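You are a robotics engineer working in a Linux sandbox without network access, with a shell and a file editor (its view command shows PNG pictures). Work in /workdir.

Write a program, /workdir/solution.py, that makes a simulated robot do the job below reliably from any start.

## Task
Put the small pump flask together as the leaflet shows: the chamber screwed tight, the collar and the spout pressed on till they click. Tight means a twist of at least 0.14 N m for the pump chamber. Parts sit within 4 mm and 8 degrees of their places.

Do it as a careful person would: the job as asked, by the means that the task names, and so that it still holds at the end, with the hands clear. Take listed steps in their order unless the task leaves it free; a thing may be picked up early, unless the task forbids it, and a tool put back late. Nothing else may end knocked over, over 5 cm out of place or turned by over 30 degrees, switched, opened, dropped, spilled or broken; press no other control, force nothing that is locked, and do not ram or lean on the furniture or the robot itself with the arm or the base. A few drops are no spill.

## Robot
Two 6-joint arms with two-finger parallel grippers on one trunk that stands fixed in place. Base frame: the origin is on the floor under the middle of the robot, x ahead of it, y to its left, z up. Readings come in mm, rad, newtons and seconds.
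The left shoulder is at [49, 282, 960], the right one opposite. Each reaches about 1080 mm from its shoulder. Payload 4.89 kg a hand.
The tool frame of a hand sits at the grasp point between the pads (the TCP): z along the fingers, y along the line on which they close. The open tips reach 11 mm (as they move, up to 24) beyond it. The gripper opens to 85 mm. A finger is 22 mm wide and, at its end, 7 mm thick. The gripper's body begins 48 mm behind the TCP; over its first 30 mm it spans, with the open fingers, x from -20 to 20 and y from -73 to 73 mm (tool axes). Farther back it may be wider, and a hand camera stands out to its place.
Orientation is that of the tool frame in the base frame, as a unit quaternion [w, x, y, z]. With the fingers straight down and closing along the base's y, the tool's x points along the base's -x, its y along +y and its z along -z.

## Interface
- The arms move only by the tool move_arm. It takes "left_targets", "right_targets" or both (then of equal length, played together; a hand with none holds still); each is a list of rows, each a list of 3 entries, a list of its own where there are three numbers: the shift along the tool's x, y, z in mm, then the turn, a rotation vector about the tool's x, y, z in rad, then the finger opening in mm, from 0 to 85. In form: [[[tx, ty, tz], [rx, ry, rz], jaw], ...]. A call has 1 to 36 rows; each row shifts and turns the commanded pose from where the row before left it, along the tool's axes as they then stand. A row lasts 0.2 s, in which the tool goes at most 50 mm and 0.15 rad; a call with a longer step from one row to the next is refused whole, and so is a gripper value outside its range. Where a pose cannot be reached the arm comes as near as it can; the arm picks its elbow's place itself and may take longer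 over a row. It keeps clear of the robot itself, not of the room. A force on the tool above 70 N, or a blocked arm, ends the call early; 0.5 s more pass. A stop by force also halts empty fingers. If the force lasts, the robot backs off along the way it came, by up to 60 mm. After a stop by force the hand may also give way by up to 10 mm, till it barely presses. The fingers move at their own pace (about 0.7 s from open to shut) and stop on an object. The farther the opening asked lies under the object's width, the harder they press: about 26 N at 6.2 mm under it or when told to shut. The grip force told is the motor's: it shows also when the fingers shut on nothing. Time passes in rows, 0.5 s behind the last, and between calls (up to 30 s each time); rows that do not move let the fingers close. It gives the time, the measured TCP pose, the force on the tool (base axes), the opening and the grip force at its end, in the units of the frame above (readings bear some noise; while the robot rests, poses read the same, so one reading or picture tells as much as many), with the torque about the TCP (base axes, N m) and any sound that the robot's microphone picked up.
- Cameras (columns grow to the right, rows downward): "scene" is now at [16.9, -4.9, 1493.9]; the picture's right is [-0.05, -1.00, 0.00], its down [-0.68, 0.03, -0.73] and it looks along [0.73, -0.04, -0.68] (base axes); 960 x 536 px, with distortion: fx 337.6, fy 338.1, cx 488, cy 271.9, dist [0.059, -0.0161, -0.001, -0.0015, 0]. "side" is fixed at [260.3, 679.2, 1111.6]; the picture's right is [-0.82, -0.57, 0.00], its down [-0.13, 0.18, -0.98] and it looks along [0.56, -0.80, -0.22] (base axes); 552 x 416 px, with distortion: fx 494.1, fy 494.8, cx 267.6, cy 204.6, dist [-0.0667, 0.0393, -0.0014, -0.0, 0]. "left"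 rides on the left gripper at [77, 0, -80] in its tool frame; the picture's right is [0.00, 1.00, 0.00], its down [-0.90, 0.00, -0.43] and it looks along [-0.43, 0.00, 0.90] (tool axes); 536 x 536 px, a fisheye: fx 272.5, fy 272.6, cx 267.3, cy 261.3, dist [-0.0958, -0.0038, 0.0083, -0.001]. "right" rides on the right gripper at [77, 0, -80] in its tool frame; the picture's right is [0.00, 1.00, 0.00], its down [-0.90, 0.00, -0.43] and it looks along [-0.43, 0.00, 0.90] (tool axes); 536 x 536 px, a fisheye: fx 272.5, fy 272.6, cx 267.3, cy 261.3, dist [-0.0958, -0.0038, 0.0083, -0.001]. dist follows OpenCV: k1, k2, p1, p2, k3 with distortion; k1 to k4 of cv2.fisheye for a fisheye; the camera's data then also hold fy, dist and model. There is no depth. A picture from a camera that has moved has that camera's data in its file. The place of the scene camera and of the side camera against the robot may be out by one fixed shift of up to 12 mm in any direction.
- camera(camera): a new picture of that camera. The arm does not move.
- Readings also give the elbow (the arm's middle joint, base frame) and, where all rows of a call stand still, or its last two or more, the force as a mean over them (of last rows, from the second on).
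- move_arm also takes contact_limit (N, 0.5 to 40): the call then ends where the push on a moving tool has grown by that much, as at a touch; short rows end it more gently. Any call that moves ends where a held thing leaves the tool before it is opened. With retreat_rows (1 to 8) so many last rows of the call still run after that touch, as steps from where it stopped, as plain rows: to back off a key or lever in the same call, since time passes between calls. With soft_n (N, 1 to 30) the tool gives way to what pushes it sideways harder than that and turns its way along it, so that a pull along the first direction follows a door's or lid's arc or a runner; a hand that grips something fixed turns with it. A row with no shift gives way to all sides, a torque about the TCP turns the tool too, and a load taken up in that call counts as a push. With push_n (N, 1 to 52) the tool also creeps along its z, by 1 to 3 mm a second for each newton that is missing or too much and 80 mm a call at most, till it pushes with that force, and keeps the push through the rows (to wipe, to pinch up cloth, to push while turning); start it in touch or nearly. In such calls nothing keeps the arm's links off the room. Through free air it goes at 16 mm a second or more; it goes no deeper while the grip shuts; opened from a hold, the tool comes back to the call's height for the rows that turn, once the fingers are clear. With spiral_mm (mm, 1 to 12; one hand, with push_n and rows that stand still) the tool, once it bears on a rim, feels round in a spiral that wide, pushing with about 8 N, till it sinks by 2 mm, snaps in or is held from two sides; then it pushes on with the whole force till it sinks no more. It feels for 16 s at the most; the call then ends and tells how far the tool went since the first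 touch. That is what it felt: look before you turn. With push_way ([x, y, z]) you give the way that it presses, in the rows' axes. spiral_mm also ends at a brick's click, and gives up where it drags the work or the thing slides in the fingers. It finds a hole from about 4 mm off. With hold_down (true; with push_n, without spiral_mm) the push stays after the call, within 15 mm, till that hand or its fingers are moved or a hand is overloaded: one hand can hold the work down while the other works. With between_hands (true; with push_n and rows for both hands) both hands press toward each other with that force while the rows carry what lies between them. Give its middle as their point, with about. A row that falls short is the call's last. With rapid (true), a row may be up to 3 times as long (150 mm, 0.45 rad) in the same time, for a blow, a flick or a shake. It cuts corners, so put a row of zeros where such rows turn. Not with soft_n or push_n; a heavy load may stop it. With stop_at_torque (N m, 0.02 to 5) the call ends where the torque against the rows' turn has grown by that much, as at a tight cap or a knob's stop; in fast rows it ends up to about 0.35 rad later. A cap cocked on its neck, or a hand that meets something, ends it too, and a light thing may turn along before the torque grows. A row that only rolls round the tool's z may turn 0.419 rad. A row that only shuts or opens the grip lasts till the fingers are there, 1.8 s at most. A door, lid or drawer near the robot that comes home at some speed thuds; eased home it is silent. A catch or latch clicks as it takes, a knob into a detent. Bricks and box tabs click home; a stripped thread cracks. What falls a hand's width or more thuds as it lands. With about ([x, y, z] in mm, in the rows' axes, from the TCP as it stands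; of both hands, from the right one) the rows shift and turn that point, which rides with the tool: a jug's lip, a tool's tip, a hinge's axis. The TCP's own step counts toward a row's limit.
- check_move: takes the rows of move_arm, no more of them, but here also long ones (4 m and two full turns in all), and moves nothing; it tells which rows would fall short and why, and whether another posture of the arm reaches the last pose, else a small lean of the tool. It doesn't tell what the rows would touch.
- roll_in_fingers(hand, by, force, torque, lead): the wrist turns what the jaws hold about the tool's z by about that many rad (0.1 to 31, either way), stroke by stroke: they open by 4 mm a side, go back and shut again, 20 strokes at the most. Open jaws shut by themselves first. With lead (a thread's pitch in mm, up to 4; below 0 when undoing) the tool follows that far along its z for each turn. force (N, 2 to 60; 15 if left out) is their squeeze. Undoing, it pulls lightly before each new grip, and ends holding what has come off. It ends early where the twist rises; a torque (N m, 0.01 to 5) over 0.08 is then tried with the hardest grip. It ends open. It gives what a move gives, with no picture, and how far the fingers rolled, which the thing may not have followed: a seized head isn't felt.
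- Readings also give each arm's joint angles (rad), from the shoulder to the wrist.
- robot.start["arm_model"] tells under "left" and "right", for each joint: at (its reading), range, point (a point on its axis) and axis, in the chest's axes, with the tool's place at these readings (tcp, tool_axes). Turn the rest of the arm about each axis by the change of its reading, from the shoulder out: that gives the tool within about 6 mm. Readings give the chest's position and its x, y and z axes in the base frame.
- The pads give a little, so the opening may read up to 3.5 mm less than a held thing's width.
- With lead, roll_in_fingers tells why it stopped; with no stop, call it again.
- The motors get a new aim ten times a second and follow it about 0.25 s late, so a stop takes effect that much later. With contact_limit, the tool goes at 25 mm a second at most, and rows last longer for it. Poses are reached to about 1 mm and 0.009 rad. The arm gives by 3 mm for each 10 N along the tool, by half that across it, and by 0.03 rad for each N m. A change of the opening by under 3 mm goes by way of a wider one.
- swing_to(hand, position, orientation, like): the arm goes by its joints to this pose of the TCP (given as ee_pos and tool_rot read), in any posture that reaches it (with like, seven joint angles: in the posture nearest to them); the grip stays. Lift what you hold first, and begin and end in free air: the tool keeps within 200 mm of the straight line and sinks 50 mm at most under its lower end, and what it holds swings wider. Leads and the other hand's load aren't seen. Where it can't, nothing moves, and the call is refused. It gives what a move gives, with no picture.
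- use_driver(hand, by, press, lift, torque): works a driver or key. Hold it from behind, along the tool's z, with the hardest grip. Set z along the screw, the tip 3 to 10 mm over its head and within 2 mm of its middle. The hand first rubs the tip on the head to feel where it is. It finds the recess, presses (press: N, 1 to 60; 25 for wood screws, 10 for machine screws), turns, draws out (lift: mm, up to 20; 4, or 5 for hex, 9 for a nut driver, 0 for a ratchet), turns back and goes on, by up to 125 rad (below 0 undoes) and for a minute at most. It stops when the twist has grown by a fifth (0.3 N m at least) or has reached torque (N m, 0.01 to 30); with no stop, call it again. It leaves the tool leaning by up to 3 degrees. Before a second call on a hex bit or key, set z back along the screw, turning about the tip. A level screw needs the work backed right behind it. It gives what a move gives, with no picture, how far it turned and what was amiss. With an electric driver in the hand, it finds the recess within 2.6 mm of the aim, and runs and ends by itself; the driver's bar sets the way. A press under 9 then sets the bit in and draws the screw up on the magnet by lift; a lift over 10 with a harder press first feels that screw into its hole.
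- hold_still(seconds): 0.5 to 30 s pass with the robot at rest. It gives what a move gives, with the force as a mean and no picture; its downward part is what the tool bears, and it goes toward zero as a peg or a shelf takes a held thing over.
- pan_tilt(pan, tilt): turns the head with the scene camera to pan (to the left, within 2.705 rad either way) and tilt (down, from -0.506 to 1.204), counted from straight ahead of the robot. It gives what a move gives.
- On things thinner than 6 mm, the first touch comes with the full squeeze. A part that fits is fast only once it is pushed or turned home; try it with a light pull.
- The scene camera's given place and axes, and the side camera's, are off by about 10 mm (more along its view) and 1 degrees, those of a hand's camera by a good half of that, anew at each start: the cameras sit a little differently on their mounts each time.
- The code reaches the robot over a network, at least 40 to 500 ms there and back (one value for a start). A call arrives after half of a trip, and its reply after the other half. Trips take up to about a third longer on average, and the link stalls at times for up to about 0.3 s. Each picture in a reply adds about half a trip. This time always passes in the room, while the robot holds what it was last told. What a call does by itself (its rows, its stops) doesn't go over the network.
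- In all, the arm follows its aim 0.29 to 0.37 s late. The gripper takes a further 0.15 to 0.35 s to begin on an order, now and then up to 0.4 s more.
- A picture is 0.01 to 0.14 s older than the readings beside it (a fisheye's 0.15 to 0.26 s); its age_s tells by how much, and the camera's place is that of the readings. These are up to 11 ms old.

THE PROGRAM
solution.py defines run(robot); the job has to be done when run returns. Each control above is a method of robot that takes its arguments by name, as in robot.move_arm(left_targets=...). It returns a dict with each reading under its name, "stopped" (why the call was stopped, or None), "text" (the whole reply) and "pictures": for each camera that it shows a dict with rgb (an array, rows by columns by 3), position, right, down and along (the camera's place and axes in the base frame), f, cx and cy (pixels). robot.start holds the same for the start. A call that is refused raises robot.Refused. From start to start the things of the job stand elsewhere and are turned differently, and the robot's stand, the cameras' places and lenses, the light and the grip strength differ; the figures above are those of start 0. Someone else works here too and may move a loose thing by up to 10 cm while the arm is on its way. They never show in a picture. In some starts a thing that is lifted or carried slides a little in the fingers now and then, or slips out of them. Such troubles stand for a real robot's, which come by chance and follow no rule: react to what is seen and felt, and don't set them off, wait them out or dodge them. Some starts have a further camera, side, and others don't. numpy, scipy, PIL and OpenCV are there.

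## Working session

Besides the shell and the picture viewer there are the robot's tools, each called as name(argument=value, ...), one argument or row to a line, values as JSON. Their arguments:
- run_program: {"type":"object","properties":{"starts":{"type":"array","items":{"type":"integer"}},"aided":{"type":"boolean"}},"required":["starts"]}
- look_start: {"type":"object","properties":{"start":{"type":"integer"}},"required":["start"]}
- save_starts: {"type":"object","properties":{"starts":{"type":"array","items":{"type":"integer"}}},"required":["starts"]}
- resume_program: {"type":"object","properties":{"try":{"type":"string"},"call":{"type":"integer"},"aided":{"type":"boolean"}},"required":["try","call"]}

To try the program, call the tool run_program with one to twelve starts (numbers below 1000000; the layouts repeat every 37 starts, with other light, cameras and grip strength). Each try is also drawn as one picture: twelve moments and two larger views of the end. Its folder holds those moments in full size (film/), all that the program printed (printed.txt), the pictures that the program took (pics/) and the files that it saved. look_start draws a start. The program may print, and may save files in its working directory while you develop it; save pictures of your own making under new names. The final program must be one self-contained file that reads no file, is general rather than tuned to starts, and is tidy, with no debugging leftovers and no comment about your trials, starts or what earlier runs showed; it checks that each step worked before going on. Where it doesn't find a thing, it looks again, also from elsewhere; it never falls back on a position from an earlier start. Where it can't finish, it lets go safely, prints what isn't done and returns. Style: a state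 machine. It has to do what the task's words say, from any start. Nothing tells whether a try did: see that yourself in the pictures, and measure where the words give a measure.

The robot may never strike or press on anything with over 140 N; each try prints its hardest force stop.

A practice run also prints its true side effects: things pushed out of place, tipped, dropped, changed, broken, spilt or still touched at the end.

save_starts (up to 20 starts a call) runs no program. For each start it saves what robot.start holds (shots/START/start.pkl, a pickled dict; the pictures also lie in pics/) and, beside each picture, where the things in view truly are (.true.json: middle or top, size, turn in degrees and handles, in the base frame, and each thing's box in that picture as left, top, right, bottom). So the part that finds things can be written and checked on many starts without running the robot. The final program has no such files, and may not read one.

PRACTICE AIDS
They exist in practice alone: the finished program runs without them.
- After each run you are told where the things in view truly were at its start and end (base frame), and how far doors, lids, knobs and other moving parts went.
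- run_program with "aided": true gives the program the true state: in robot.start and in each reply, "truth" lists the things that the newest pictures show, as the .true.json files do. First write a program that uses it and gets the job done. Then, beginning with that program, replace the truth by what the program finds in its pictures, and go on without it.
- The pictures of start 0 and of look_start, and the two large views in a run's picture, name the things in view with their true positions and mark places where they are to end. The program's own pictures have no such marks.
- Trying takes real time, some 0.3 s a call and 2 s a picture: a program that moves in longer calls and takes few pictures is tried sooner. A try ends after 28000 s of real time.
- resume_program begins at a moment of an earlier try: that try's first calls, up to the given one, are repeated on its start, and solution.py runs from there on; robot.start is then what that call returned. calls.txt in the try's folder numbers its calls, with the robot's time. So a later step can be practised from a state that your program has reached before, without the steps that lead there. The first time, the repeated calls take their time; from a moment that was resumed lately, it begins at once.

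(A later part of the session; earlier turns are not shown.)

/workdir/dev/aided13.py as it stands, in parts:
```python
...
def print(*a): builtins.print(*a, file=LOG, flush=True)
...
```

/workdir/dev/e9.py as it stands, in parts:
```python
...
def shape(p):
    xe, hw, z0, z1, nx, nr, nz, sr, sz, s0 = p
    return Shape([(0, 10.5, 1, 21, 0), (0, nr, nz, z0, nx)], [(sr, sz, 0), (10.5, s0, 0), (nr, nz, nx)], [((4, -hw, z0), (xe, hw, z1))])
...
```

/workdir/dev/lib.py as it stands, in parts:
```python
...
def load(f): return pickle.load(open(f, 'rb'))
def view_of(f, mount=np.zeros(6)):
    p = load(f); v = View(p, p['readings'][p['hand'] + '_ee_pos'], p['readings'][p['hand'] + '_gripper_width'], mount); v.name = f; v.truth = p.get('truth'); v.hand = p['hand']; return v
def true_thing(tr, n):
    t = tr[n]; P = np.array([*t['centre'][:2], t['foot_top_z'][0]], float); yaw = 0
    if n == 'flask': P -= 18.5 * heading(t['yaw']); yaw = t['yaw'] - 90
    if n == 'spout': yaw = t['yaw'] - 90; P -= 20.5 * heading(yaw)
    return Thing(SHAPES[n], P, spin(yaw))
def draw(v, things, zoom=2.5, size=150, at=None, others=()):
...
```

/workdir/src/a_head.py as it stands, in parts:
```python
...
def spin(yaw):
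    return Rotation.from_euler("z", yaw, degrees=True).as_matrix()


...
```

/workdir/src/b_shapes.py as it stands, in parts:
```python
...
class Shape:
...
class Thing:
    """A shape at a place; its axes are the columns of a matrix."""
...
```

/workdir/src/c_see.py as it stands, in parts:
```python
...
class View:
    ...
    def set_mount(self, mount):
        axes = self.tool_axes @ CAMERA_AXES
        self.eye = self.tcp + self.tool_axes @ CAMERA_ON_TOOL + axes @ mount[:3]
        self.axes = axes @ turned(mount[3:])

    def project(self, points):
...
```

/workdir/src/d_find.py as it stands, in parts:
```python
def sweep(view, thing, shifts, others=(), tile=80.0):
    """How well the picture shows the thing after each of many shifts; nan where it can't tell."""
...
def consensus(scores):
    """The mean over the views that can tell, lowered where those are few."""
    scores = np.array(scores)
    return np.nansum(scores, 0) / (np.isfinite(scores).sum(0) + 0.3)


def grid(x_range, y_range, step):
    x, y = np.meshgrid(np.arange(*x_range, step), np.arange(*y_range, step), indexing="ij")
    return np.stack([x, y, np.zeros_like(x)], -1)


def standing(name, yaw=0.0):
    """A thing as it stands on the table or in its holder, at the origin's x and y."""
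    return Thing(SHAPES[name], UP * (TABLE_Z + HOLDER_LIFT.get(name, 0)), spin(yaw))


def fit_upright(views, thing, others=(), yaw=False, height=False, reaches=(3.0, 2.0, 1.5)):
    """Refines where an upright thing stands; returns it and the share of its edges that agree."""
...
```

```bash
cd /workdir; diff <(head -c 100000 dev/base2.py) <(head -c 100000 dev/aided13.py) | head -220; ls runs; ls runs/013_start1 | head -100
```

```text
121a122,269
> 
> import builtins
> LOG = open('log.txt', 'w')
> def print(*a): builtins.print(*a, file=LOG, flush=True)
> def note(*a): print('NOTE', *a); builtins.print(*a)
> def hull(w):
>     t = tip(w); P = []
>     for s in (-1, 1):
>         for x in (-1, 0, 1):
>             P += [(11 * x, s * (w / 2 + 8), t), (11 * x, s * (w / 2 + 13), t - 30), (14 * x, s * (w / 2 + 30), t - 50), (20 * x, s * max(55, w / 2 + 31), -48), (20 * x, s * max(55, w / 2 + 31), -80)]
>     for a in np.arange(12) * math.pi / 6:
>         c, s = math.cos(a), math.sin(a)
>         P += [(45 * c, 45 * s, -80), (48 * c, 48 * s, -130), (55 * c, 55 * s, -180), (77 + 22 * c, 25 * s, -75 + 10 * c)]
>     return np.array(P)
> def clearance(b, n, p, R, w):
>     P = p + R.apply(hull(w)); d = [P[P[:, 2] > p[2] + 5][:, 2].min() - 740]
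>     obs = [(t['centre'][:2], max(t['size'][:2]) * (0.7 if 'holder' in t['name'] else 0.5), t['foot_top_z'][1]) for k, t in b.all.items() if not k.endswith(n) and 'leaflet' not in k and not k.endswith('pump flask') and not (n in k and 'holder' in k)]
>     A = b.axis()[:2]; a = math.radians(b.truth['flask']['yaw']); u = np.array([math.cos(a), math.sin(a)])
>     obs += [(A, 56, 880), (A + 70 * u, 14, 875), (A + 84 * u, 12, 875)]
>     for c, r, top in obs: d.append(np.hypot(np.maximum(np.linalg.norm(P[:, :2] - c, axis=1) - r, 0), np.maximum(P[:, 2] - top, 0)).min())
>     return min(d)
> def reach(b, h, poses):
>     rows = []; p0, R0 = b.cp[h], b.cR[h]
>     for p, R in poses:
>         rows.append([R0.inv().apply(p - p0).tolist(), (R0.inv() * R).as_rotvec().tolist(), float(b.jaw[h])]); p0, R0 = p, R
>     r = b.robot.check_move(**{h + '_targets': rows}); ok = not any('short' in k for k in r)
>     if not ok: print('   check', r['text'][:150])
>     return ok
> def take(s, r):
>     s.r.update(r); s.last = r
>     if not hasattr(s, 'all'): s.all = {}; s.busy = None
>     for x in r.get('truth') or []:
>         k = x['name']; o = s.all.get(k)
>         if o and not (s.busy and k.endswith(s.busy)) and (np.linalg.norm(np.subtract(o['centre'], x['centre'])) > 4 or abs(o['tilt'] - x['tilt']) > 5):
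>             note('[%.0f] MOVED' % s.r['clock'], k, o['centre'], o['yaw'], '->', x['centre'], x['yaw'], x['tilt'], 'busy', s.busy)
>         s.all[k] = x; s.truth[k.split()[-1]] = x
>     return r
> Bot.take = take
> def foot(b, n):
>     t = b.truth[n]; P = np.array([*t['centre'][:2], t['foot_top_z'][0]])
>     if n == 'spout': a = math.radians(t['yaw']); P = P - 20.5 * np.array([math.sin(a), -math.cos(a), 0])
>     return P
> PARTS['spout'] = ('left', 21, 9, 22)
> SEATS = dict(gasket=(894, 884), siphon=(898, 770), chamber=(916, 890), valve=(916, 907), spring=(926, 906), bellows=(941, 906), plunger=(946, 942), collar=(966, 932), spout=(888, 880))
> def plan(b, h, n):
>     _, w, bite, H = PARTS[n]; P = foot(b, n); C = []
>     if n == 'spout':
>         a = math.radians(b.truth[n]['yaw']); d = np.array([math.sin(a), -math.cos(a), 0]); P = P + 4 * d
>         opts = [(math.degrees(math.atan2(-d[1], -d[0])), 20, 0)]
>     else: opts = [(azim(h, P) + dy, 20, abs(dy)) for dy in range(-90, 91, 15)]
>     for yaw, pitch, cost in opts:
>         R = ori(yaw, pitch); tcp = P + UP * (bite + 4) - R.apply([0, 0, tip(w) - 4]); c = clearance(b, n, tcp, R, min(85, w + 16))
>         C.append((min(c, 12) - 0.05 * cost, c, cost, tcp, R))
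>     for _, c, cost, tcp, R in sorted(C, key=lambda c: -c[0]):
>         if reach(b, h, [(np.array([*tcp[:2], 1000]), R), (tcp, R)]): break
>     print('   plan', n, 'clear %.1f dyaw %d' % (c, cost)); return tcp, R
> def pick2(b, n):
>     h, w, bite, H = PARTS[n]; b.busy = None
>     b.jaw[h] = 85
>     for k in range(3):
>         P = foot(b, n); tcp, R = plan(b, h, n)
>         b.go(h, [*b.cp[h][:2], 1010]); b.go(h, [*tcp[:2], 1010], R, jaw=min(85, w + 16))
>         b.go(h, tcp + UP * 55, rest=2); b.snap(h, n + '_look')
>         if np.linalg.norm(foot(b, n) - P) < 3: break
>     b.go(h, tcp + UP * 30); b.go(h, tcp, step=4, contact_limit=5)
>     if b.last['stopped']: note('pick contact', n, b.pos(h) - tcp)
>     b.snap(h, n + '_down'); b.busy = n
>     b.grip(h, 0); b.snap(h, n + '_held'); b.tell(n)
>     off = b.rot(h).inv().apply(foot(b, n) - b.pos(h)); b.pitchR = b.rot(h)
>     b.by(h, UP * 15, step=3); lost(b, n)
>     b.by(h, UP * 45, step=10); lost(b, n)
>     b.go(h, [*b.cp[h][:2], max(1000, SEATS[n][0] + 55) + bite]); lost(b, n)
>     return h, off
> class Lost(Exception): pass
> def lost(b, n):
>     if b.last['stopped']:
>         h = PARTS[n][0]; note('[%.0f] STOP' % b.r['clock'], n, b.last['stopped'][:120], b.pos(h), b.r[h + '_gripper_width'], b.last.get('heard')); raise Lost
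> def place2(b, n, h, off):
>     entry, seat = SEATS[n]; w = PARTS[n][1]
>     def aim():
>         A = b.axis(); R = ori(azim(h, A), 20)
>         if n == 'spout':
>             a = math.radians(b.truth['flask']['yaw']); d = np.array([math.sin(a), -math.cos(a), 0]); A = A + 44 * d; R = ori(math.degrees(math.atan2(-d[1], -d[0])), 20)
>         return A, R
>     A, R = aim(); at = lambda z: A + UP * z - R.apply(off)
>     side = R.apply([40, 0, 0]) * [1, 1, 0] * (n == 'spout')
>     b.go(h, np.array([*at(0)[:2], b.cp[h][2]]) + side, R); lost(b, n)
>     b.go(h, at(entry + (45 if n != 'siphon' else 25)) + side, step=15, rest=2); lost(b, n); b.snap(h, n + '_high'); b.tell(n, 'flask'); A, R = aim()
>     if n == 'spout': b.go(h, at(entry + 12) + side, step=15)
>     b.go(h, at(entry + 12), R, step=15); lost(b, n); b.go(h, at(entry + 5), step=2, rest=2); lost(b, n)
>     b.snap(h, n + '_over'); b.tell(n, 'flask')
>     now = b.rot(h).inv().apply(foot(b, n) - b.pos(h))
>     if np.linalg.norm(now - off) > 2.2 or b.truth[n]['tilt'] > 2: note('[%.0f] SLID' % b.r['clock'], n, off, '->', now, 'tilt', b.truth[n]['tilt']); off = now; b.go(h, at(entry + 5), step=2)
>     b.go(h, at(max(entry - 4, seat - 3)), step=1, contact_limit=4)
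>     if not b.last['stopped'] and entry - seat > 30: b.go(h, at(seat + 22), step=5, contact_limit=4)
>     if not b.last['stopped']: b.go(h, at(seat - 8), step=1.5, contact_limit=4)
>     z = lambda: (b.pos(h) + b.rot(h).apply(off))[2]
>     print('   foot at', z(), 'seat', seat)
>     b.snap(h, n + '_in'); b.tell(n, 'flask')
>     if z() > seat + 3:
>         b.sync(h); r = b.path(h, [(b.cp[h], b.cR[h])] * 3, 'spiral', push_n=7 if n not in ('collar', 'spout') else 14, spiral_mm=3, push_way=b.cR[h].inv().apply(-UP).tolist())
>         print('   foot at', z(), r['text'][:200]); b.snap(h, n + '_in2'); b.tell(n, 'flask')
>     if n in ('collar', 'spout'):
>         for k in range(8):
>             if 'snap' in str(b.last.get('heard')) or b.r[h + '_ft_force'][2] > 16: break
>             b.by(h, -UP * 3, step=1.5, rest=2)
>     if n == 'chamber': return screw2(b, h)
>     f = b.r[h + '_ft_force'][2]
>     if f > 3: b.sync(h); b.by(h, UP * 0.2, rest=1)
>     b.grip(h, min(85, w + 8)); b.by(h, UP * 45, step=8, rest=1); b.snap(h, n + '_done'); b.tell(n, 'flask')
> def screw2(b, h):
>     C = b.axis(); b.sync(h); y0 = b.truth['flask']['yaw']
>     b.grip(h, 66); turn(b, h, C, 50, 7); T = 0
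>     for s in range(13):
>         b.grip(h, 0); push = 4 if s < 7 else 16; b.by(h, -UP * push, step=4)
>         turn(b, h, C, -100, 13 if s < 7 else 22, dz=-0.83, stop_at_torque=0.2)
>         if b.last['stopped']:
>             for k in range(8):
>                 turn(b, h, C, -4, 1); b.take(b.robot.hold_still(seconds=0.5)); T = twist(b, h, C); print('   twist', T, b.last[h + '_mean force'])
>                 if T > 0.28: break
>             b.grip(h, 68); break
>         b.by(h, UP * push, step=4); b.grip(h, 66)
>         turn(b, h, C, 100, 13)
>     b.by(h, UP * 60, rest=1); b.snap(h, 'chamber_done'); b.tell('chamber', 'flask'); note('strokes', s, 'twist %.2f' % T, 'flask turned', b.truth['flask']['yaw'] - y0)
> VIEWS = {'left': [((740, 250, 1050), 0, 0), ((810, 170, 960), 60, 5), ((800, 150, 960), -20, 20), ((810, 110, 960), -90, 5)],
>          'right': [((740, -220, 1050), 0, 0), ((810, -170, 960), -60, 5), ((800, -140, 960), 20, 20), ((810, -100, 960), 90, 5)]}
> def park(b, h):
>     b.go(h, [*b.cp[h][:2], max(1040, b.cp[h][2])]); b.go(h, [600, 330 if h == 'left' else -330, 1060], ori(0, 10))
> def run(robot):
>     b = Bot(robot); park(b, 'right'); cur = None
>     for n in PARTS:
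>         h = PARTS[n][0]
>         if h != cur:
>             if cur: park(b, cur)
>             if n != 'spout':
>                 for p, yaw, pitch in VIEWS[h]:
>                     b.go(h, np.add(p, [0, 0, 40 * (h == 'right' and p[2] < 1000)]), ori(yaw, pitch), jaw=85); b.snap(h, 'survey')
>             cur = h
>         for attempt in range(3):
>             try:
>                 h, off = pick2(b, n); place2(b, n, h, off); break
>             except Lost:
>                 b.take(robot.hold_still(seconds=2)); print(b.last['text'][:100], b.last.get('heard')); b.snap(h, n + '_lost'); b.tell(n)
>                 b.sync(h); b.go(h, [*b.cp[h][:2], 1030], jaw=85); b.snap(h, n + '_lost2'); b.snap('scene', n + '_lost3'); t = b.truth[n]; note('lies', t['centre'], t['tilt'], t['yaw'], t['foot_top_z'])
>                 if t['tilt'] > 10: return
>         t = b.truth[n]; A = b.axis()
>         if abs(t['foot_top_z'][0] - (SEATS[n][1] if n != 'chamber' else 883)) > 2.5: note('BAD', n, t['centre'], t['tilt'], t['foot_top_z'], A)
>     park(b, cur); note('end', b.r['clock'])
002_start0
003_start0
005_start0
006_start0
007_start0
008_start0
009_start0
010_start0
011_start0
012_start0
012_start1
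012_start10
012_start12
012_start2
012_start3
012_start4
012_start5
012_start6
012_start7
012_start8
012_start9
013_start1
013_start2
013_start3
013_start4
013_start5
013_start6
013_start7
013_start8
01_survey.pkl
01_survey.png
02_survey.pkl
02_survey.png
03_survey.pkl
03_survey.png
04_survey.pkl
04_survey.png
05_gasket_look.pkl
05_gasket_look.png
06_gasket_down.pkl
06_gasket_down.png
07_gasket_held.pkl
07_gasket_held.png
08_gasket_high.pkl
08_gasket_high.png
09_gasket_over.pkl
09_gasket_over.png
10_gasket_in.pkl
10_gasket_in.png
11_gasket_done.pkl
11_gasket_done.png
12_siphon_look.pkl
12_siphon_look.png
13_siphon_down.pkl
13_siphon_down.png
14_siphon_held.pkl
14_siphon_held.png
15_siphon_high.pkl
15_siphon_high.png
16_siphon_over.pkl
16_siphon_over.png
17_siphon_in.pkl
17_siphon_in.png
18_siphon_done.pkl
18_siphon_done.png
19_chamber_look.pkl
19_chamber_look.png
20_chamber_down.pkl
20_chamber_down.png
21_chamber_held.pkl
21_chamber_held.png
22_chamber_high.pkl
22_chamber_high.png
23_chamber_over.pkl
23_chamber_over.png
24_chamber_in.pkl
24_chamber_in.png
25_chamber_done.pkl
25_chamber_done.png
26_valve_look.pkl
26_valve_look.png
27_valve_down.pkl
27_valve_down.png
28_valve_held.pkl
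28_valve_held.png
29_valve_high.pkl
29_valve_high.png
30_valve_over.pkl
30_valve_over.png
31_valve_in.pkl
31_valve_in.png
32_valve_done.pkl
32_valve_done.png
33_survey.pkl
33_survey.png
34_survey.pkl
34_survey.png
35_survey.pkl
35_survey.png
36_survey.pkl
36_survey.png
37_spring_look.pkl
37_spring_look.png
38_spring_down.pkl
38_spring_down.png
39_spring_held.pkl
39_spring_held.png
40_spring_high.pkl
40_spring_high.png
41_spring_over.pkl
41_spring_over.png
42_spring_in.pkl
42_spring_in.png
43_spring_done.pkl
43_spring_done.png
44_bellows_look.pkl
44_bellows_look.png
45_bellows_down.pkl
45_bellows_down.png
46_bellows_held.pkl
46_bellows_held.png
47_bellows_high.pkl
47_bellows_high.png
48_bellows_over.pkl
48_bellows_over.png
49_bellows_in.pkl
49_bellows_in.png
50_bellows_done.pkl
50_bellows_done.png
```

View /workdir/start0/pics/000_scene.png

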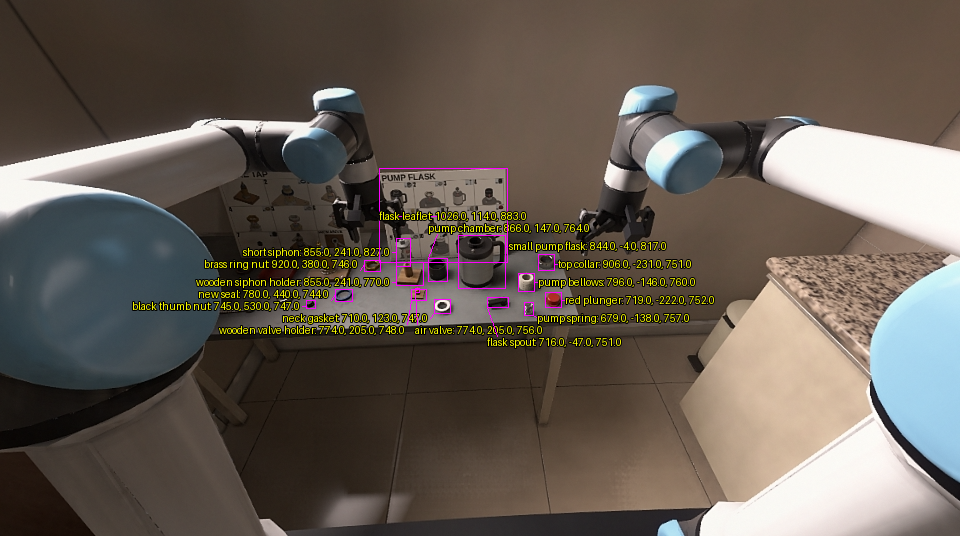

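```bash
cd /workdir; cat dev/mont.py; cat > dev/m1.py <<'E'
from lib import *
fs = sorted(glob.glob('runs/012_start2/*_survey.png')); fs=[f for f in fs if not f.endswith(('02_survey.png','07_survey.png'))]
ims=[cv2.imread(f) for f in fs]
cv2.imwrite('v/a.png', np.vstack([np.hstack(ims[:4]), np.hstack(ims[4:])]))
E
PYTHONPATH=dev python dev/m1.py; python -c "
import pickle
p=pickle.load(open('runs/013_start1/01_survey.pkl','rb')); print({k:(v if k not in('rgb','truth') else None) for k,v in p.items()}); print(p['truth'])"
```

```text
import sys,cv2,numpy as np,glob,os
def mont(files,out,cols=3,scale=1.0,crop=None,gamma=0.75):
    ims=[]
    for f in files:
        im=cv2.imread(f) if isinstance(f,str) else f
        if crop: im=im[crop[1]:crop[3],crop[0]:crop[2]]
        im=(255*(im/255.)**gamma).astype(np.uint8)
        im=cv2.resize(im,None,fx=scale,fy=scale,interpolation=cv2.INTER_CUBIC if scale>1 else cv2.INTER_AREA)
        if isinstance(f,str): cv2.putText(im,'/'.join(f.split('/')[-2:])[-34:],(4,16),0,0.5,(0,255,255),1)
        ims.append(im)
    H=max(i.shape[0] for i in ims);W=max(i.shape[1] for i in ims)
    ims=[np.pad(i,((0,H-i.shape[0]),(0,W-i.shape[1]),(0,0))) for i in ims]
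    while len(ims)%cols: ims.append(np.zeros_like(ims[0]))
    cv2.imwrite(out,np.vstack([np.hstack(ims[i:i+cols]) for i in range(0,len(ims),cols)]))
if __name__=='__main__':
    out,cols,scale,crop=sys.argv[1:5]
    mont(sys.argv[5:],out,int(cols),float(scale),None if crop=='-' else [int(x) for x in crop.split(',')])
{'position': array([ 660.9,  251.2, 1129.9]), 'right': array([-2.e-04,  1.e+00, -3.e-04]), 'down': array([9.033e-01, 3.000e-04, 4.291e-01]), 'along': array([ 4.291e-01, -2.000e-04, -9.033e-01]), 'f': 272.5, 'cx': 267.3, 'cy': 261.3, 'fy': 272.6, 'dist': array([-0.0958, -0.0038,  0.0083, -0.001 ]), 'model': 'fisheye', 'age_s': 0.2, 'rgb': None, 'hand': 'left', 'truth': None, 'readings': {'stopped': None, 'text': 'taken', 'clock': 5.0, 'left_ee_pos': [738.3, 252.2, 1050.0], 'left_tool_rot': [-0.001, 0.001, 1.0, 0.0], 'left_ft_force': [-0.7, 0.3, 0.2], 'left_torque': [0.0, -0.04, -0.01], 'left_gripper_width': 85.5, 'left_grip_force': 0.0, 'left_joint angles': [0.049, 0.482, 0.0, 1.203, 1.681, 1.571, 0.049], 'left_elbow': [258.9, 402.2, 1338.3], 'right_ee_pos': [599.1, -330.6, 1058.9], 'right_tool_rot': [0.088, 0.0, 0.996, 0.0], 'right_ft_force': [0.9, 0.5, -0.1], 'right_torque': [0.03, -0.02, -0.03], 'right_gripper_width': 85.2, 'right_grip_force': 0.1, 'right_joint angles': [-0.091, 0.024, 0.0, 1.817, 2.018, 1.555, -0.089], 'right_elbow': [72.4, -414.2, 1382.9], 'chest position': [-0.1, 0.1, 960.0], 'chest axes': [[1.0, -0.0001, 0.0001], [0.0001, 1.0, 0.0], [-0.0001, 0.0, 1.0]], 'head pan, tilt': [-0.058, 0.728], 'truth': [{'name': 'small pump flask', 'centre': [873.0, -5.0, 817.0], 'size': [149.0, 112.0, 154.0], 'yaw': -99.0, 'tilt': 0, 'foot_top_z': [740.0, 894.0]}, {'name': 'neck gasket', 'centre': [745.0, 95.0, 747.0], 'size': [48.0, 48.0, 14.0], 'yaw': -123.0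, 'tilt': 0, 'foot_top_z': [740.0, 754.0]}, {'name': 'short siphon', 'centre': [867.0, 223.0, 827.0], 'size': [42.0, 42.0, 146.0], 'yaw': -84.0, 'tilt': 0, 'foot_top_z': [754.0, 900.0]}, {'name': 'air valve', 'centre': [693.0, 185.0, 756.0], 'size': [14.0, 14.0, 19.0], 'yaw': -84.0, 'tilt': 0, 'foot_top_z': [747.0, 766.0]}, {'name': 'pump spring', 'centre': [712.0, -88.0, 757.0], 'size': [24.0, 24.0, 35.0], 'yaw': -61.0, 'tilt': 0, 'foot_top_z': [740.0, 775.0]}, {'name': 'pump bellows', 'centre': [807.0, -150.0, 760.0], 'size': [49.0, 49.0, 40.0], 'yaw': -89.0, 'tilt': 0, 'foot_top_z': [740.0, 780.0]}, {'name': 'red plunger', 'centre': [736.0, -224.0, 752.0], 'size': [48.0, 48.0, 24.0], 'yaw': -88.0, 'tilt': 0, 'foot_top_z': [740.0, 764.0]}, {'name': 'pump chamber', 'centre': [832.0, 137.0, 764.0], 'size': [58.0, 58.0, 49.0], 'yaw': -93.0, 'tilt': 0, 'foot_top_z': [740.0, 789.0]}, {'name': 'top collar', 'centre': [897.0, -198.0, 751.0], 'size': [58.0, 58.0, 22.0], 'yaw': -54.0, 'tilt': 0, 'foot_top_z': [740.0, 762.0]}, {'name': 'flask spout', 'centre': [703.0, 9.0, 751.0], 'size': [21.0, 62.0, 22.0], 'yaw': -151.0, 'tilt': 0, 'foot_top_z': [740.0, 762.0]}, {'name': 'wooden valve holder', 'centre': [693.0, 185.0, 748.0], 'size': [40.0, 40.0, 16.0], 'yaw': -84.0, 'tilt': 0, 'foot_top_z': [740.0, 756.0]}, {'name': 'wooden siphon holder', 'centre': [867.0, 223.0, 770.0], 'size': [70.0, 70.0, 60.0], 'yaw': -84.0, 'tilt': 0, 'foot_top_z': [740.0, 800.0]}, {'name': 'new seal', 'centre': [780.0, 440.0, 744.0], 'size': [50.0, 50.0, 9.0], 'yaw': 180.0, 'tilt': 0, 'foot_top_z': [740.0, 749.0]}, {'name': 'brass ring nut', 'centre': [920.0, 380.0, 746.0], 'size': [45.0, 52.0, 12.0], 'yaw': 180.0, 'tilt': 0, 'foot_top_z': [740.0, 752.0]}, {'name': 'flask leaflet', 'centre': [1047.0, 145.0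, 883.0], 'size': [420.0, 145.0, 287.0], 'yaw': -91.0, 'tilt': 0, 'foot_top_z': [740.0, 1027.0]}, {'name': 'black thumb nut', 'centre': [745.0, 530.0, 747.0], 'size': [21.0, 21.0, 14.0], 'yaw': 180.0, 'tilt': 0, 'foot_top_z': [740.0, 754.0]}], 'left_mean force': [-0.1, 0.12, -0.17], 'right_mean force': [-0.17, -0.02, 0.02], "right joints allow a turn about the tool's z of": [3.142, -2.967], "left joints allow a turn about the tool's z of": [2.967, -2.967], 'taken': ''}}
{'flask': {'name': 'small pump flask', 'centre': [873.0, -5.0, 817.0], 'size': [149.0, 112.0, 154.0], 'yaw': -99.0, 'tilt': 0, 'foot_top_z': [740.0, 894.0]}, 'gasket': {'name': 'neck gasket', 'centre': [745.0, 95.0, 747.0], 'size': [48.0, 48.0, 14.0], 'yaw': -123.0, 'tilt': 0, 'foot_top_z': [740.0, 754.0]}, 'siphon': {'name': 'short siphon', 'centre': [867.0, 223.0, 827.0], 'size': [42.0, 42.0, 146.0], 'yaw': -84.0, 'tilt': 0, 'foot_top_z': [754.0, 900.0]}, 'valve': {'name': 'air valve', 'centre': [693.0, 185.0, 756.0], 'size': [14.0, 14.0, 19.0], 'yaw': -84.0, 'tilt': 0, 'foot_top_z': [747.0, 766.0]}, 'spring': {'name': 'pump spring', 'centre': [712.0, -88.0, 757.0], 'size': [24.0, 24.0, 35.0], 'yaw': -61.0, 'tilt': 0, 'foot_top_z': [740.0, 775.0]}, 'bellows': {'name': 'pump bellows', 'centre': [807.0, -150.0, 760.0], 'size': [49.0, 49.0, 40.0], 'yaw': -89.0, 'tilt': 0, 'foot_top_z': [740.0, 780.0]}, 'plunger': {'name': 'red plunger', 'centre': [736.0, -224.0, 752.0], 'size': [48.0, 48.0, 24.0], 'yaw': -88.0, 'tilt': 0, 'foot_top_z': [740.0, 764.0]}, 'chamber': {'name': 'pump chamber', 'centre': [832.0, 137.0, 764.0], 'size': [58.0, 58.0, 49.0], 'yaw': -93.0, 'tilt': 0, 'foot_top_z': [740.0, 789.0]}, 'collar': {'name': 'top collar', 'centre': [897.0, -198.0, 751.0], 'size': [58.0, 58.0, 22.0], 'yaw': -54.0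, 'tilt': 0, 'foot_top_z': [740.0, 762.0]}, 'spout': {'name': 'flask spout', 'centre': [703.0, 9.0, 751.0], 'size': [21.0, 62.0, 22.0], 'yaw': -151.0, 'tilt': 0, 'foot_top_z': [740.0, 762.0]}, 'holder': {'name': 'wooden siphon holder', 'centre': [867.0, 223.0, 770.0], 'size': [70.0, 70.0, 60.0], 'yaw': -84.0, 'tilt': 0, 'foot_top_z': [740.0, 800.0]}, 'seal': {'name': 'new seal', 'centre': [780.0, 440.0, 744.0], 'size': [50.0, 50.0, 9.0], 'yaw': 180.0, 'tilt': 0, 'foot_top_z': [740.0, 749.0]}, 'nut': {'name': 'black thumb nut', 'centre': [745.0, 530.0, 747.0], 'size': [21.0, 21.0, 14.0], 'yaw': 180.0, 'tilt': 0, 'foot_top_z': [740.0, 754.0]}, 'leaflet': {'name': 'flask leaflet', 'centre': [1047.0, 145.0, 883.0], 'size': [420.0, 145.0, 287.0], 'yaw': -91.0, 'tilt': 0, 'foot_top_z': [740.0, 1027.0]}}Traceback (most recent call last):
  File "/workdir/dev/m1.py", line 1, in <module>
    from lib import *
  File "/workdir/dev/lib.py", line 3, in <module>
    if os.path.exists(f'/workdir/src/{f}.py'): exec(compile(open(f'/workdir/src/{f}.py').read(), f, 'exec'))
                                               ~~~~^^^^^^^^^^^^^^^^^^^^^^^^^^^^^^^^^^^^^^^^^^^^^^^^^^^^^^^^^
  File "a_head", line 9, in <module>
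    def true_thing(tr, n):
    ^^^^^^^^^^
ModuleNotFoundError: No module named 'cv2'
```

```bash
cd /workdir; echo "PP=$PYTHONPATH"; python dev/m1.py; ls -la v/a.png; nproc
```

```text
-rw-r--r-- 1 agent agent 2900131 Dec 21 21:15 v/a.png
2
```

View /workdir/v/a.png

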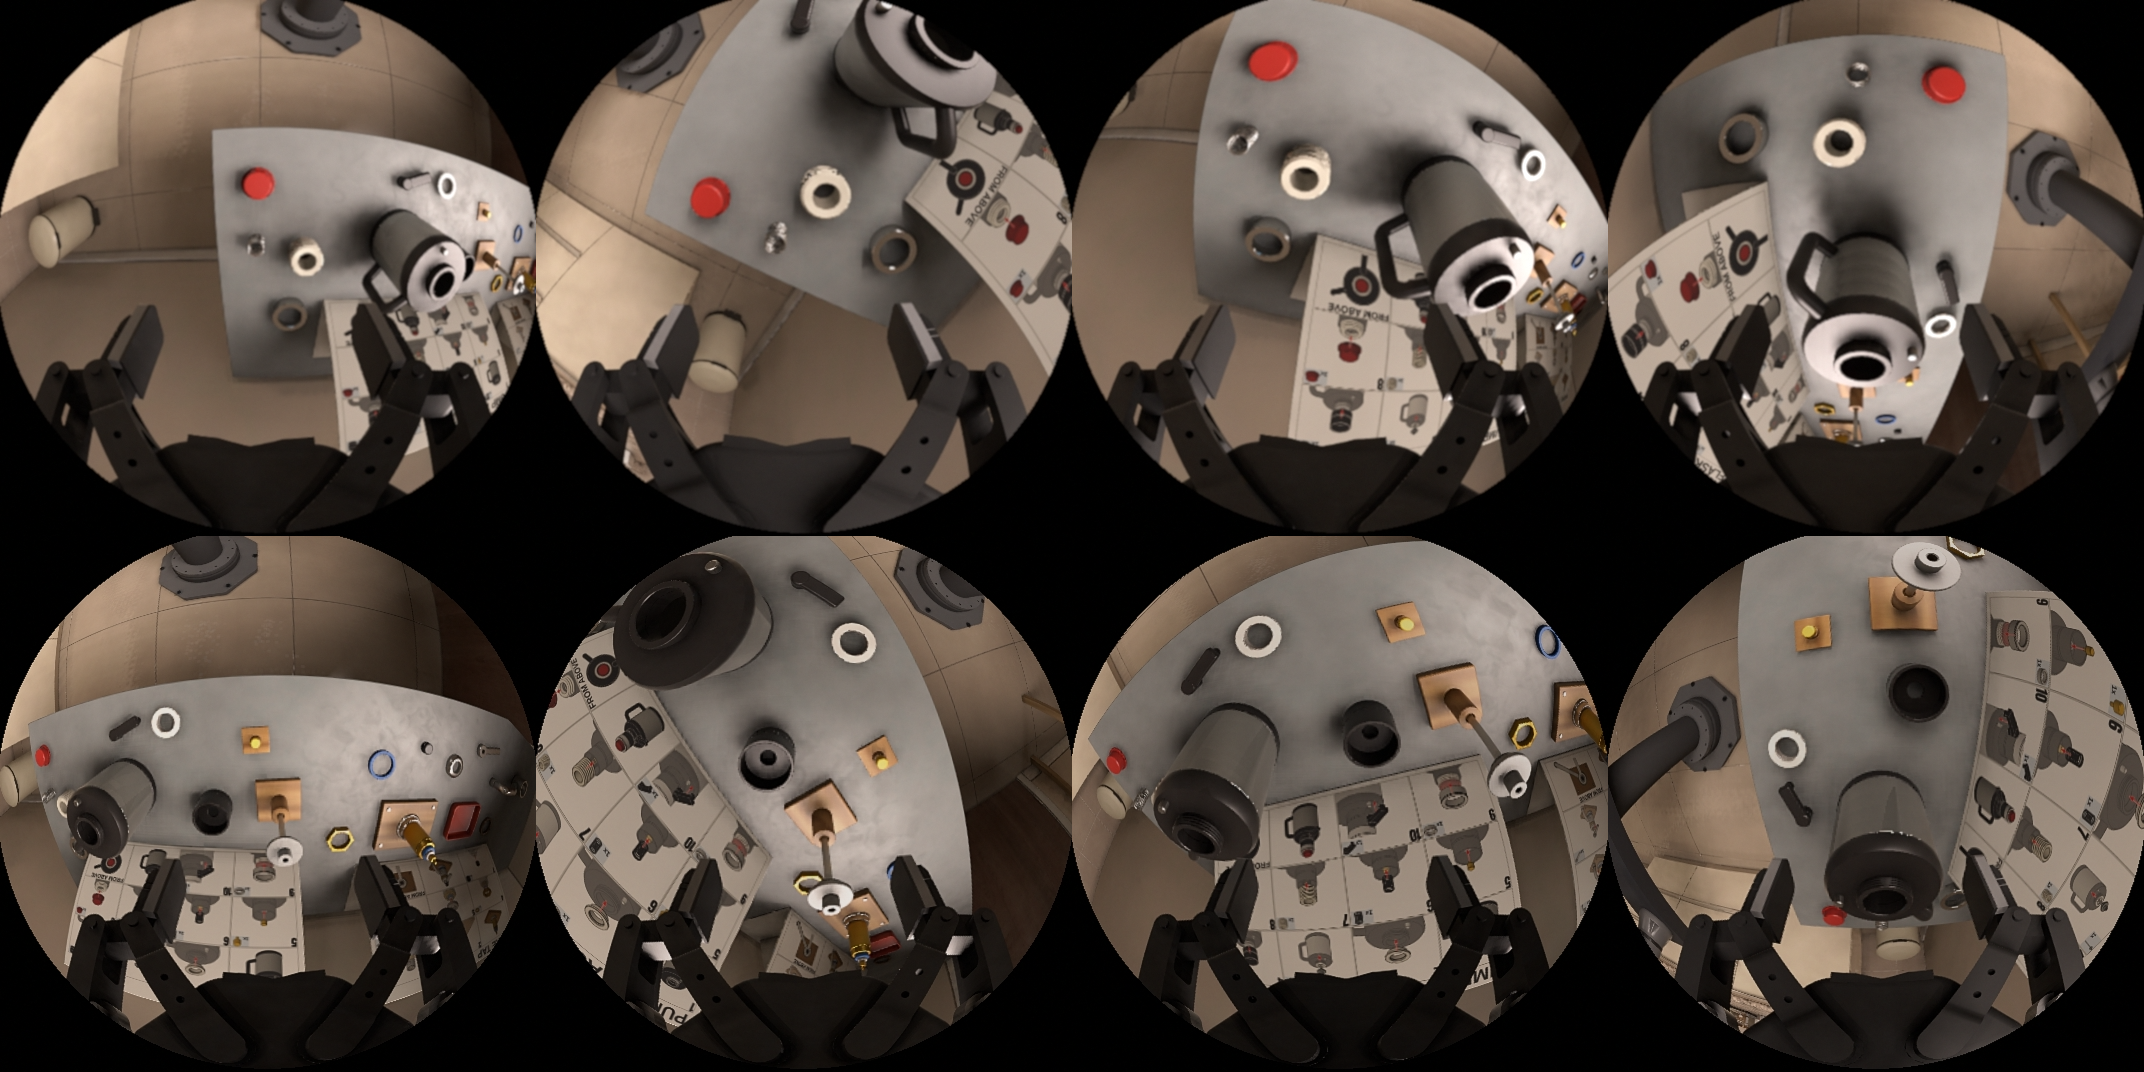

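```bash
cd /workdir; export OMP_NUM_THREADS=1; cat > dev/e13.py <<'E'
from lib import *
M = pickle.load(open('dev/mounts.pkl', 'rb'))
s=2
V = [view_of(f) for f in sorted(glob.glob(f'runs/012_start{s}/*_survey.pkl')) if not f.endswith(('02_survey.pkl', '07_survey.pkl'))]
views=[v for v in V if v.hand=='left']; tr=V[-1].truth; print(M[s,'left'])
places = grid(TABLE_X, TABLE_Y, 3.0)
shifts, tracks = places.reshape(-1, 3), []
free = np.ones(places.shape[:2])
disc = cv2.getStructuringElement(cv2.MORPH_ELLIPSE, (11, 11))
for name in ("plunger", "valve", "gasket", "bellows", "chamber", "collar"):
    thing = standing(name)
    maps = [sweep(view, thing, shifts).reshape(free.shape) for view in views]
    loose = [np.where(np.isnan(scores), np.nan, cv2.dilate(np.nan_to_num(scores), disc)) for scores in maps]
    total = consensus(loose) * free
    print(name, total.max(), shifts[total.argmax()], true_thing(tr,name).place)
    if total.max()<.3: continue
    away = np.linalg.norm(places - shifts[total.argmax()], axis=2)
    free[away < 45] = 0
    for view, scores in zip(views, maps):
        scores = np.nan_to_num(scores) * (away < 30)
        print('     ', scores.max(), shifts[scores.argmax()]-true_thing(tr,name).place)
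E
python dev/e13.py; python -c "
import pickle,numpy as np
np.set_printoptions(precision=1,suppress=True)
M=pickle.load(open('dev/mounts.pkl','rb')); print(np.array(list(M.values())))"; grep -h NOTE runs/013_start*/log.txt | cut -c1-220
```

```text
[-1.38 -5.3  -9.7   0.08  0.39  0.7 ]
plunger 0.47436931105547175 [706.  91.   0.] [ 729. -225.  740.]
      0.5684772729873657 [ -11.  322. -740.]
      0.5378387570381165 [ -17.  331. -740.]
      0.45721355080604553 [ -11.  319. -740.]
      0.47625845670700073 [ -23.  316. -740.]
valve 0.6607981545980587 [739. 232.   0.] [743. 235. 747.]
      0.8675206899642944 [  11.   -3. -747.]
      0.49568769335746765 [   8.   -3. -747.]
      0.6369478702545166 [  11.   -3. -747.]
      0.8412758111953735 [  -1.   -9. -747.]
gasket 0.4098514370296313 [904. 370.   0.] [707. 100. 740.]
      0.09385862201452255 [ 170.  270. -740.]
      0.4545465111732483 [ 212.  270. -740.]
      0.48811179399490356 [ 209.  261. -740.]
      0.0 [ -67. -390. -740.]
bellows 0.36205011744831883 [841. 166.   0.] [ 836. -156.  740.]
      0.38781511783599854 [  20.  322. -740.]
      0.4474564790725708 [  17.  325. -740.]
      0.3488800525665283 [  17.  319. -740.]
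      0.37266385555267334 [  17.  316. -740.]
chamber 0.21068579875505886 [955. -71.   0.] [851. 166. 740.]
collar 0.26427272620589237 [886. 172.   0.] [ 948. -175.  740.]
[[ -2.4   3.9  -1.8  -0.   -0.1   0.2]
 [  3.1  -1.2  -1.3  -0.   -0.2  -0.2]
 [ -1.4  -5.3  -9.7   0.1   0.4   0.7]
 [  5.4   5.    4.7  -0.1   0.3   1. ]
 [ -4.2   0.7   5.4   0.1  -0.1  -0.2]
 [  2.2  -2.6  -7.6   0.4  -0.5  -0.5]
 [  4.9  -0.5   7.5  -0.    0.   -0. ]
 [  4.    1.    1.4  -0.5   0.3  -0. ]
 [ -2.4   2.8 -10.8  -0.3   0.3   0.1]
 [  4.7   3.3  -8.7  -0.5   0.6  -0.7]
 [  2.1  -2.4  -0.4  -0.4   0.7   0.1]
 [  4.9  -6.5   5.9  -0.5  -0.3   0.3]
 [ -1.    1.9   6.1  -0.1   0.4  -0.3]
 [  0.6  -2.7  -3.8   0.4   0.1   0.1]
 [ -2.3  -0.6   5.2   0.1   0.6  -0.6]
 [  0.1   2.4  -0.1   0.3  -0.1   0.2]]
NOTE [21] MOVED neck gasket [745.0, 95.0, 747.0] -123.0 -> [748.0, 73.0, 747.0] -122.0 0 busy None
NOTE [23] MOVED neck gasket [748.0, 73.0, 747.0] -122.0 -> [757.0, -2.0, 747.0] -116.0 0 busy None
NOTE [38] SLID gasket [-45.23 -82.44  47.21] -> [ 102.02 -148.64  163.87] tilt 0
NOTE BAD gasket [757.0, -2.0, 747.0] 0 [740.0, 754.0] [875.89  13.27   0.  ]
NOTE BAD siphon [875.0, 12.0, 839.0] 0 [766.0, 912.0] [875.89  13.27   0.  ]
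NOTE strokes 8 twist 0.31 flask turned -13.0
NOTE BAD valve [880.0, 14.0, 912.0] 0 [903.0, 922.0] [879.93  13.15   0.  ]
NOTE pick contact spout [2.2  1.98 2.5 ]
NOTE end 534.4
NOTE [112] SLID chamber [10.35 -0.03 46.48] -> [14.11  0.29 54.79] tilt 1
NOTE [221] MOVED small pump flask [819.0, -9.0, 817.0] -80.0 -> [818.0, -9.0, 823.0] -80.0 1 busy chamber
NOTE [221] MOVED neck gasket [816.0, 9.0, 891.0] -86.0 -> [816.0, 9.0, 897.0] -86.0 1 busy chamber
NOTE [221] MOVED short siphon [816.0, 9.0, 843.0] -105.0 -> [816.0, 9.0, 849.0] -105.0 1 busy chamber
NOTE [223] MOVED small pump flask [818.0, -9.0, 823.0] -80.0 -> [818.0, -8.0, 817.0] -80.0 0 busy chamber
NOTE [223] MOVED neck gasket [816.0, 9.0, 897.0] -86.0 -> [815.0, 10.0, 891.0] -86.0 0 busy chamber
NOTE [223] MOVED short siphon [816.0, 9.0, 849.0] -105.0 -> [815.0, 10.0, 843.0] -105.0 0 busy chamber
NOTE strokes 8 twist 0.17 flask turned -35.0
NOTE [308] MOVED pump spring [818.0, -229.0, 757.0] -72.0 -> [891.0, -248.0, 757.0] -66.0 0 busy None
NOTE [360] STOP bellows stopped in row 5 (right hand): the held thing left the tool; the commanded pose is now the measured one [ 832.3 -157.6 1026.9] 0.0 None
NOTE lies [835.0, -157.0, 760.0] 0 -106.0 [740.0, 780.0]
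NOTE end 527.5
NOTE [101] MOVED pump chamber [904.0, 154.0, 764.0] -76.0 -> [836.0, 164.0, 764.0] -65.0 0 busy None
NOTE [242] MOVED small pump flask [818.0, -8.0, 818.0] -94.0 -> [817.0, -6.0, 824.0] -95.0 1 busy chamber
NOTE [242] MOVED neck gasket [819.0, 12.0, 892.0] -91.0 -> [818.0, 14.0, 897.0] -92.0 1 busy chamber
NOTE [242] MOVED short siphon [819.0, 11.0, 844.0] -78.0 -> [818.0, 14.0, 849.0] -79.0 1 busy chamber
NOTE [245] MOVED small pump flask [817.0, -6.0, 824.0] -95.0 -> [815.0, -7.0, 817.0] -94.0 0 busy chamber
NOTE [245] MOVED neck gasket [818.0, 14.0, 897.0] -92.0 -> [816.0, 12.0, 891.0] -92.0 0 busy chamber
NOTE [245] MOVED short siphon [818.0, 14.0, 849.0] -79.0 -> [816.0, 12.0, 843.0] -78.0 0 busy chamber
NOTE strokes 8 twist 0.04 flask turned -23.0
NOTE pick contact bellows [-0.05 -1.22 26.99]
NOTE [400] SLID bellows [19.84 -0.43 73.42] -> [ 129.22 -143.64  254.49] tilt 0
NOTE BAD bellows [854.0, -132.0, 760.0] 0 [740.0, 780.0] [818.53  12.86   0.  ]
NOTE [504] MOVED red plunger [816.0, 13.0, 953.0] -79.0 -> [815.0, 13.0, 955.0] -80.0 9 busy collar
NOTE [522] MOVED red plunger [815.0, 13.0, 955.0] -80.0 -> [822.0, 9.0, 954.0] -77.0 15 busy collar
NOTE [529] MOVED red plunger [822.0, 10.0, 954.0] -78.0 -> [824.0, 10.0, 953.0] -77.0 0 busy collar
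NOTE end 589.7
NOTE strokes 8 twist 0.29 flask turned -6.0
NOTE [417] STOP collar stopped in row 6 (right hand): the held thing left the tool; the commanded pose is now the measured one [ 916.2 -200.  1029. ] 0.0 thud
NOTE lies [936.0, -195.0, 751.0] 0 -117.0 [740.0, 762.0]
NOTE end 519.6
NOTE pick contact siphon [ 4.98 -1.48  0.63]
NOTE strokes 8 twist 0.32 flask turned -11.0
NOTE end 565.1
NOTE strokes 8 twist 0.05 flask turned -27.0
NOTE pick contact collar [ 0.62 -1.33 30.71]
NOTE [507] SLID collar [15.03  0.37 55.5 ] -> [ 128.68 -154.46  260.54] tilt 0
NOTE BAD collar [907.0, -133.0, 751.0] 0 [740.0, 762.0] [865.52  19.9    0.  ]
NOTE end 607.6
NOTE pick contact siphon [-2.5  -1.11  0.53]
NOTE [126] MOVED pump chamber [899.0, 130.0, 764.0] -84.0 -> [831.0, 161.0, 764.0] -83.0 0 busy None
NOTE [218] MOVED neck gasket [900.0, 15.0, 891.0] -110.0 -> [901.0, 19.0, 891.0] -113.0 1 busy chamber
NOTE [231] MOVED neck gasket [901.0, 17.0, 892.0] -113.0 -> [905.0, 19.0, 891.0] -118.0 0 busy chamber
NOTE [231] MOVED short siphon [901.0, 18.0, 844.0] -122.0 -> [905.0, 19.0, 843.0] -127.0 0 busy chamber
NOTE [292] MOVED neck gasket [906.0, 17.0, 894.0] -117.0 -> [904.0, 19.0, 891.0] -117.0 0 busy chamber
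NOTE [307] MOVED small pump flask [898.0, 1.0, 817.0] -111.0 -> [898.0, 2.0, 823.0] -111.0 0 busy chamber
NOTE [307] MOVED neck gasket [904.0, 18.0, 891.0] -117.0 -> [905.0, 19.0, 897.0] -117.0 0 busy chamber
NOTE [307] MOVED short siphon [904.0, 19.0, 843.0] -127.0 -> [905.0, 19.0, 849.0] -127.0 0 busy chamber
NOTE [310] MOVED small pump flask [898.0, 2.0, 823.0] -111.0 -> [896.0, 3.0, 817.0] -111.0 0 busy chamber
NOTE [310] MOVED neck gasket [905.0, 19.0, 897.0] -117.0 -> [903.0, 21.0, 891.0] -117.0 0 busy chamber
NOTE [310] MOVED short siphon [905.0, 19.0, 849.0] -127.0 -> [902.0, 21.0, 843.0] -127.0 0 busy chamber
NOTE strokes 9 twist 0.15 flask turned -43.0
NOTE [601] SLID spout [ 0.83  0.14 34.14] -> [ 2.44 -0.14 35.69] tilt 2
NOTE end 625.8
NOTE [12] MOVED small pump flask [860.0, -2.0, 817.0] -80.0 -> [861.0, -68.0, 817.0] -78.0 0 busy None
NOTE pick contact siphon [ 2.67 -1.06  0.53]
NOTE [254] MOVED small pump flask [861.0, -69.0, 817.0] -81.0 -> [861.0, -69.0, 823.0] -81.0 1 busy chamber
NOTE [254] MOVED neck gasket [859.0, -51.0, 891.0] -110.0 -> [860.0, -52.0, 897.0] -110.0 1 busy chamber
NOTE [254] MOVED short siphon [859.0, -51.0, 843.0] -132.0 -> [859.0, -51.0, 849.0] -132.0 1 busy chamber
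NOTE [256] MOVED small pump flask [861.0, -69.0, 823.0] -81.0 -> [859.0, -69.0, 817.0] -81.0 0 busy chamber
NOTE [256] MOVED neck gasket [860.0, -52.0, 897.0] -110.0 -> [856.0, -51.0, 891.0] -110.0 0 busy chamber
NOTE [256] MOVED short siphon [859.0, -51.0, 849.0] -132.0 -> [856.0, -51.0, 843.0] -132.0 0 busy chamber
NOTE [269] MOVED neck gasket [856.0, -52.0, 891.0] -110.0 -> [858.0, -48.0, 891.0] -115.0 0 busy chamber
NOTE [269] MOVED short siphon [856.0, -52.0, 843.0] -132.0 -> [858.0, -48.0, 843.0] -137.0 0 busy chamber
NOTE strokes 8 twist 0.37 flask turned -13.0
NOTE end 522.2
```

```bash
cd /workdir; export OMP_NUM_THREADS=1; cat > dev/e14.py <<'E'
from lib import *
M = pickle.load(open('dev/mounts.pkl', 'rb'))
H = Shape(tubes=[(0,1,0,130,0)], boxes=[((55,-7,116),(92,7,130)),((83,-7,40),(97,7,120)),((55,-7,30),(92,7,44))])
H.tubes=[(0,1,120,121,75)]; H.rims=[(1,121,75)]
ims=[]
for s,k in [(2,1),(2,3),(2,4),(2,5),(4,3),(4,4),(4,5),(6,4)]:
    v=view_of(f'runs/012_start{s}/{k:02d}_survey.pkl'); v.set_mount(M[s,v.hand]); f=true_thing(v.truth,'flask')
    f,_=fit_upright([v],f)
    h=Thing(H,f.place,f.axes@spin(115))
    ims.append(draw(v,[h],zoom=3,size=150,at=v.project(h.place+h.axes@[75,0,90]),others=[f]))
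cv2.imwrite('v/a.png',np.vstack([np.hstack(ims[:4]),np.hstack(ims[4:])]))
E
python dev/e14.py && echo ok
```

```text
ok
```

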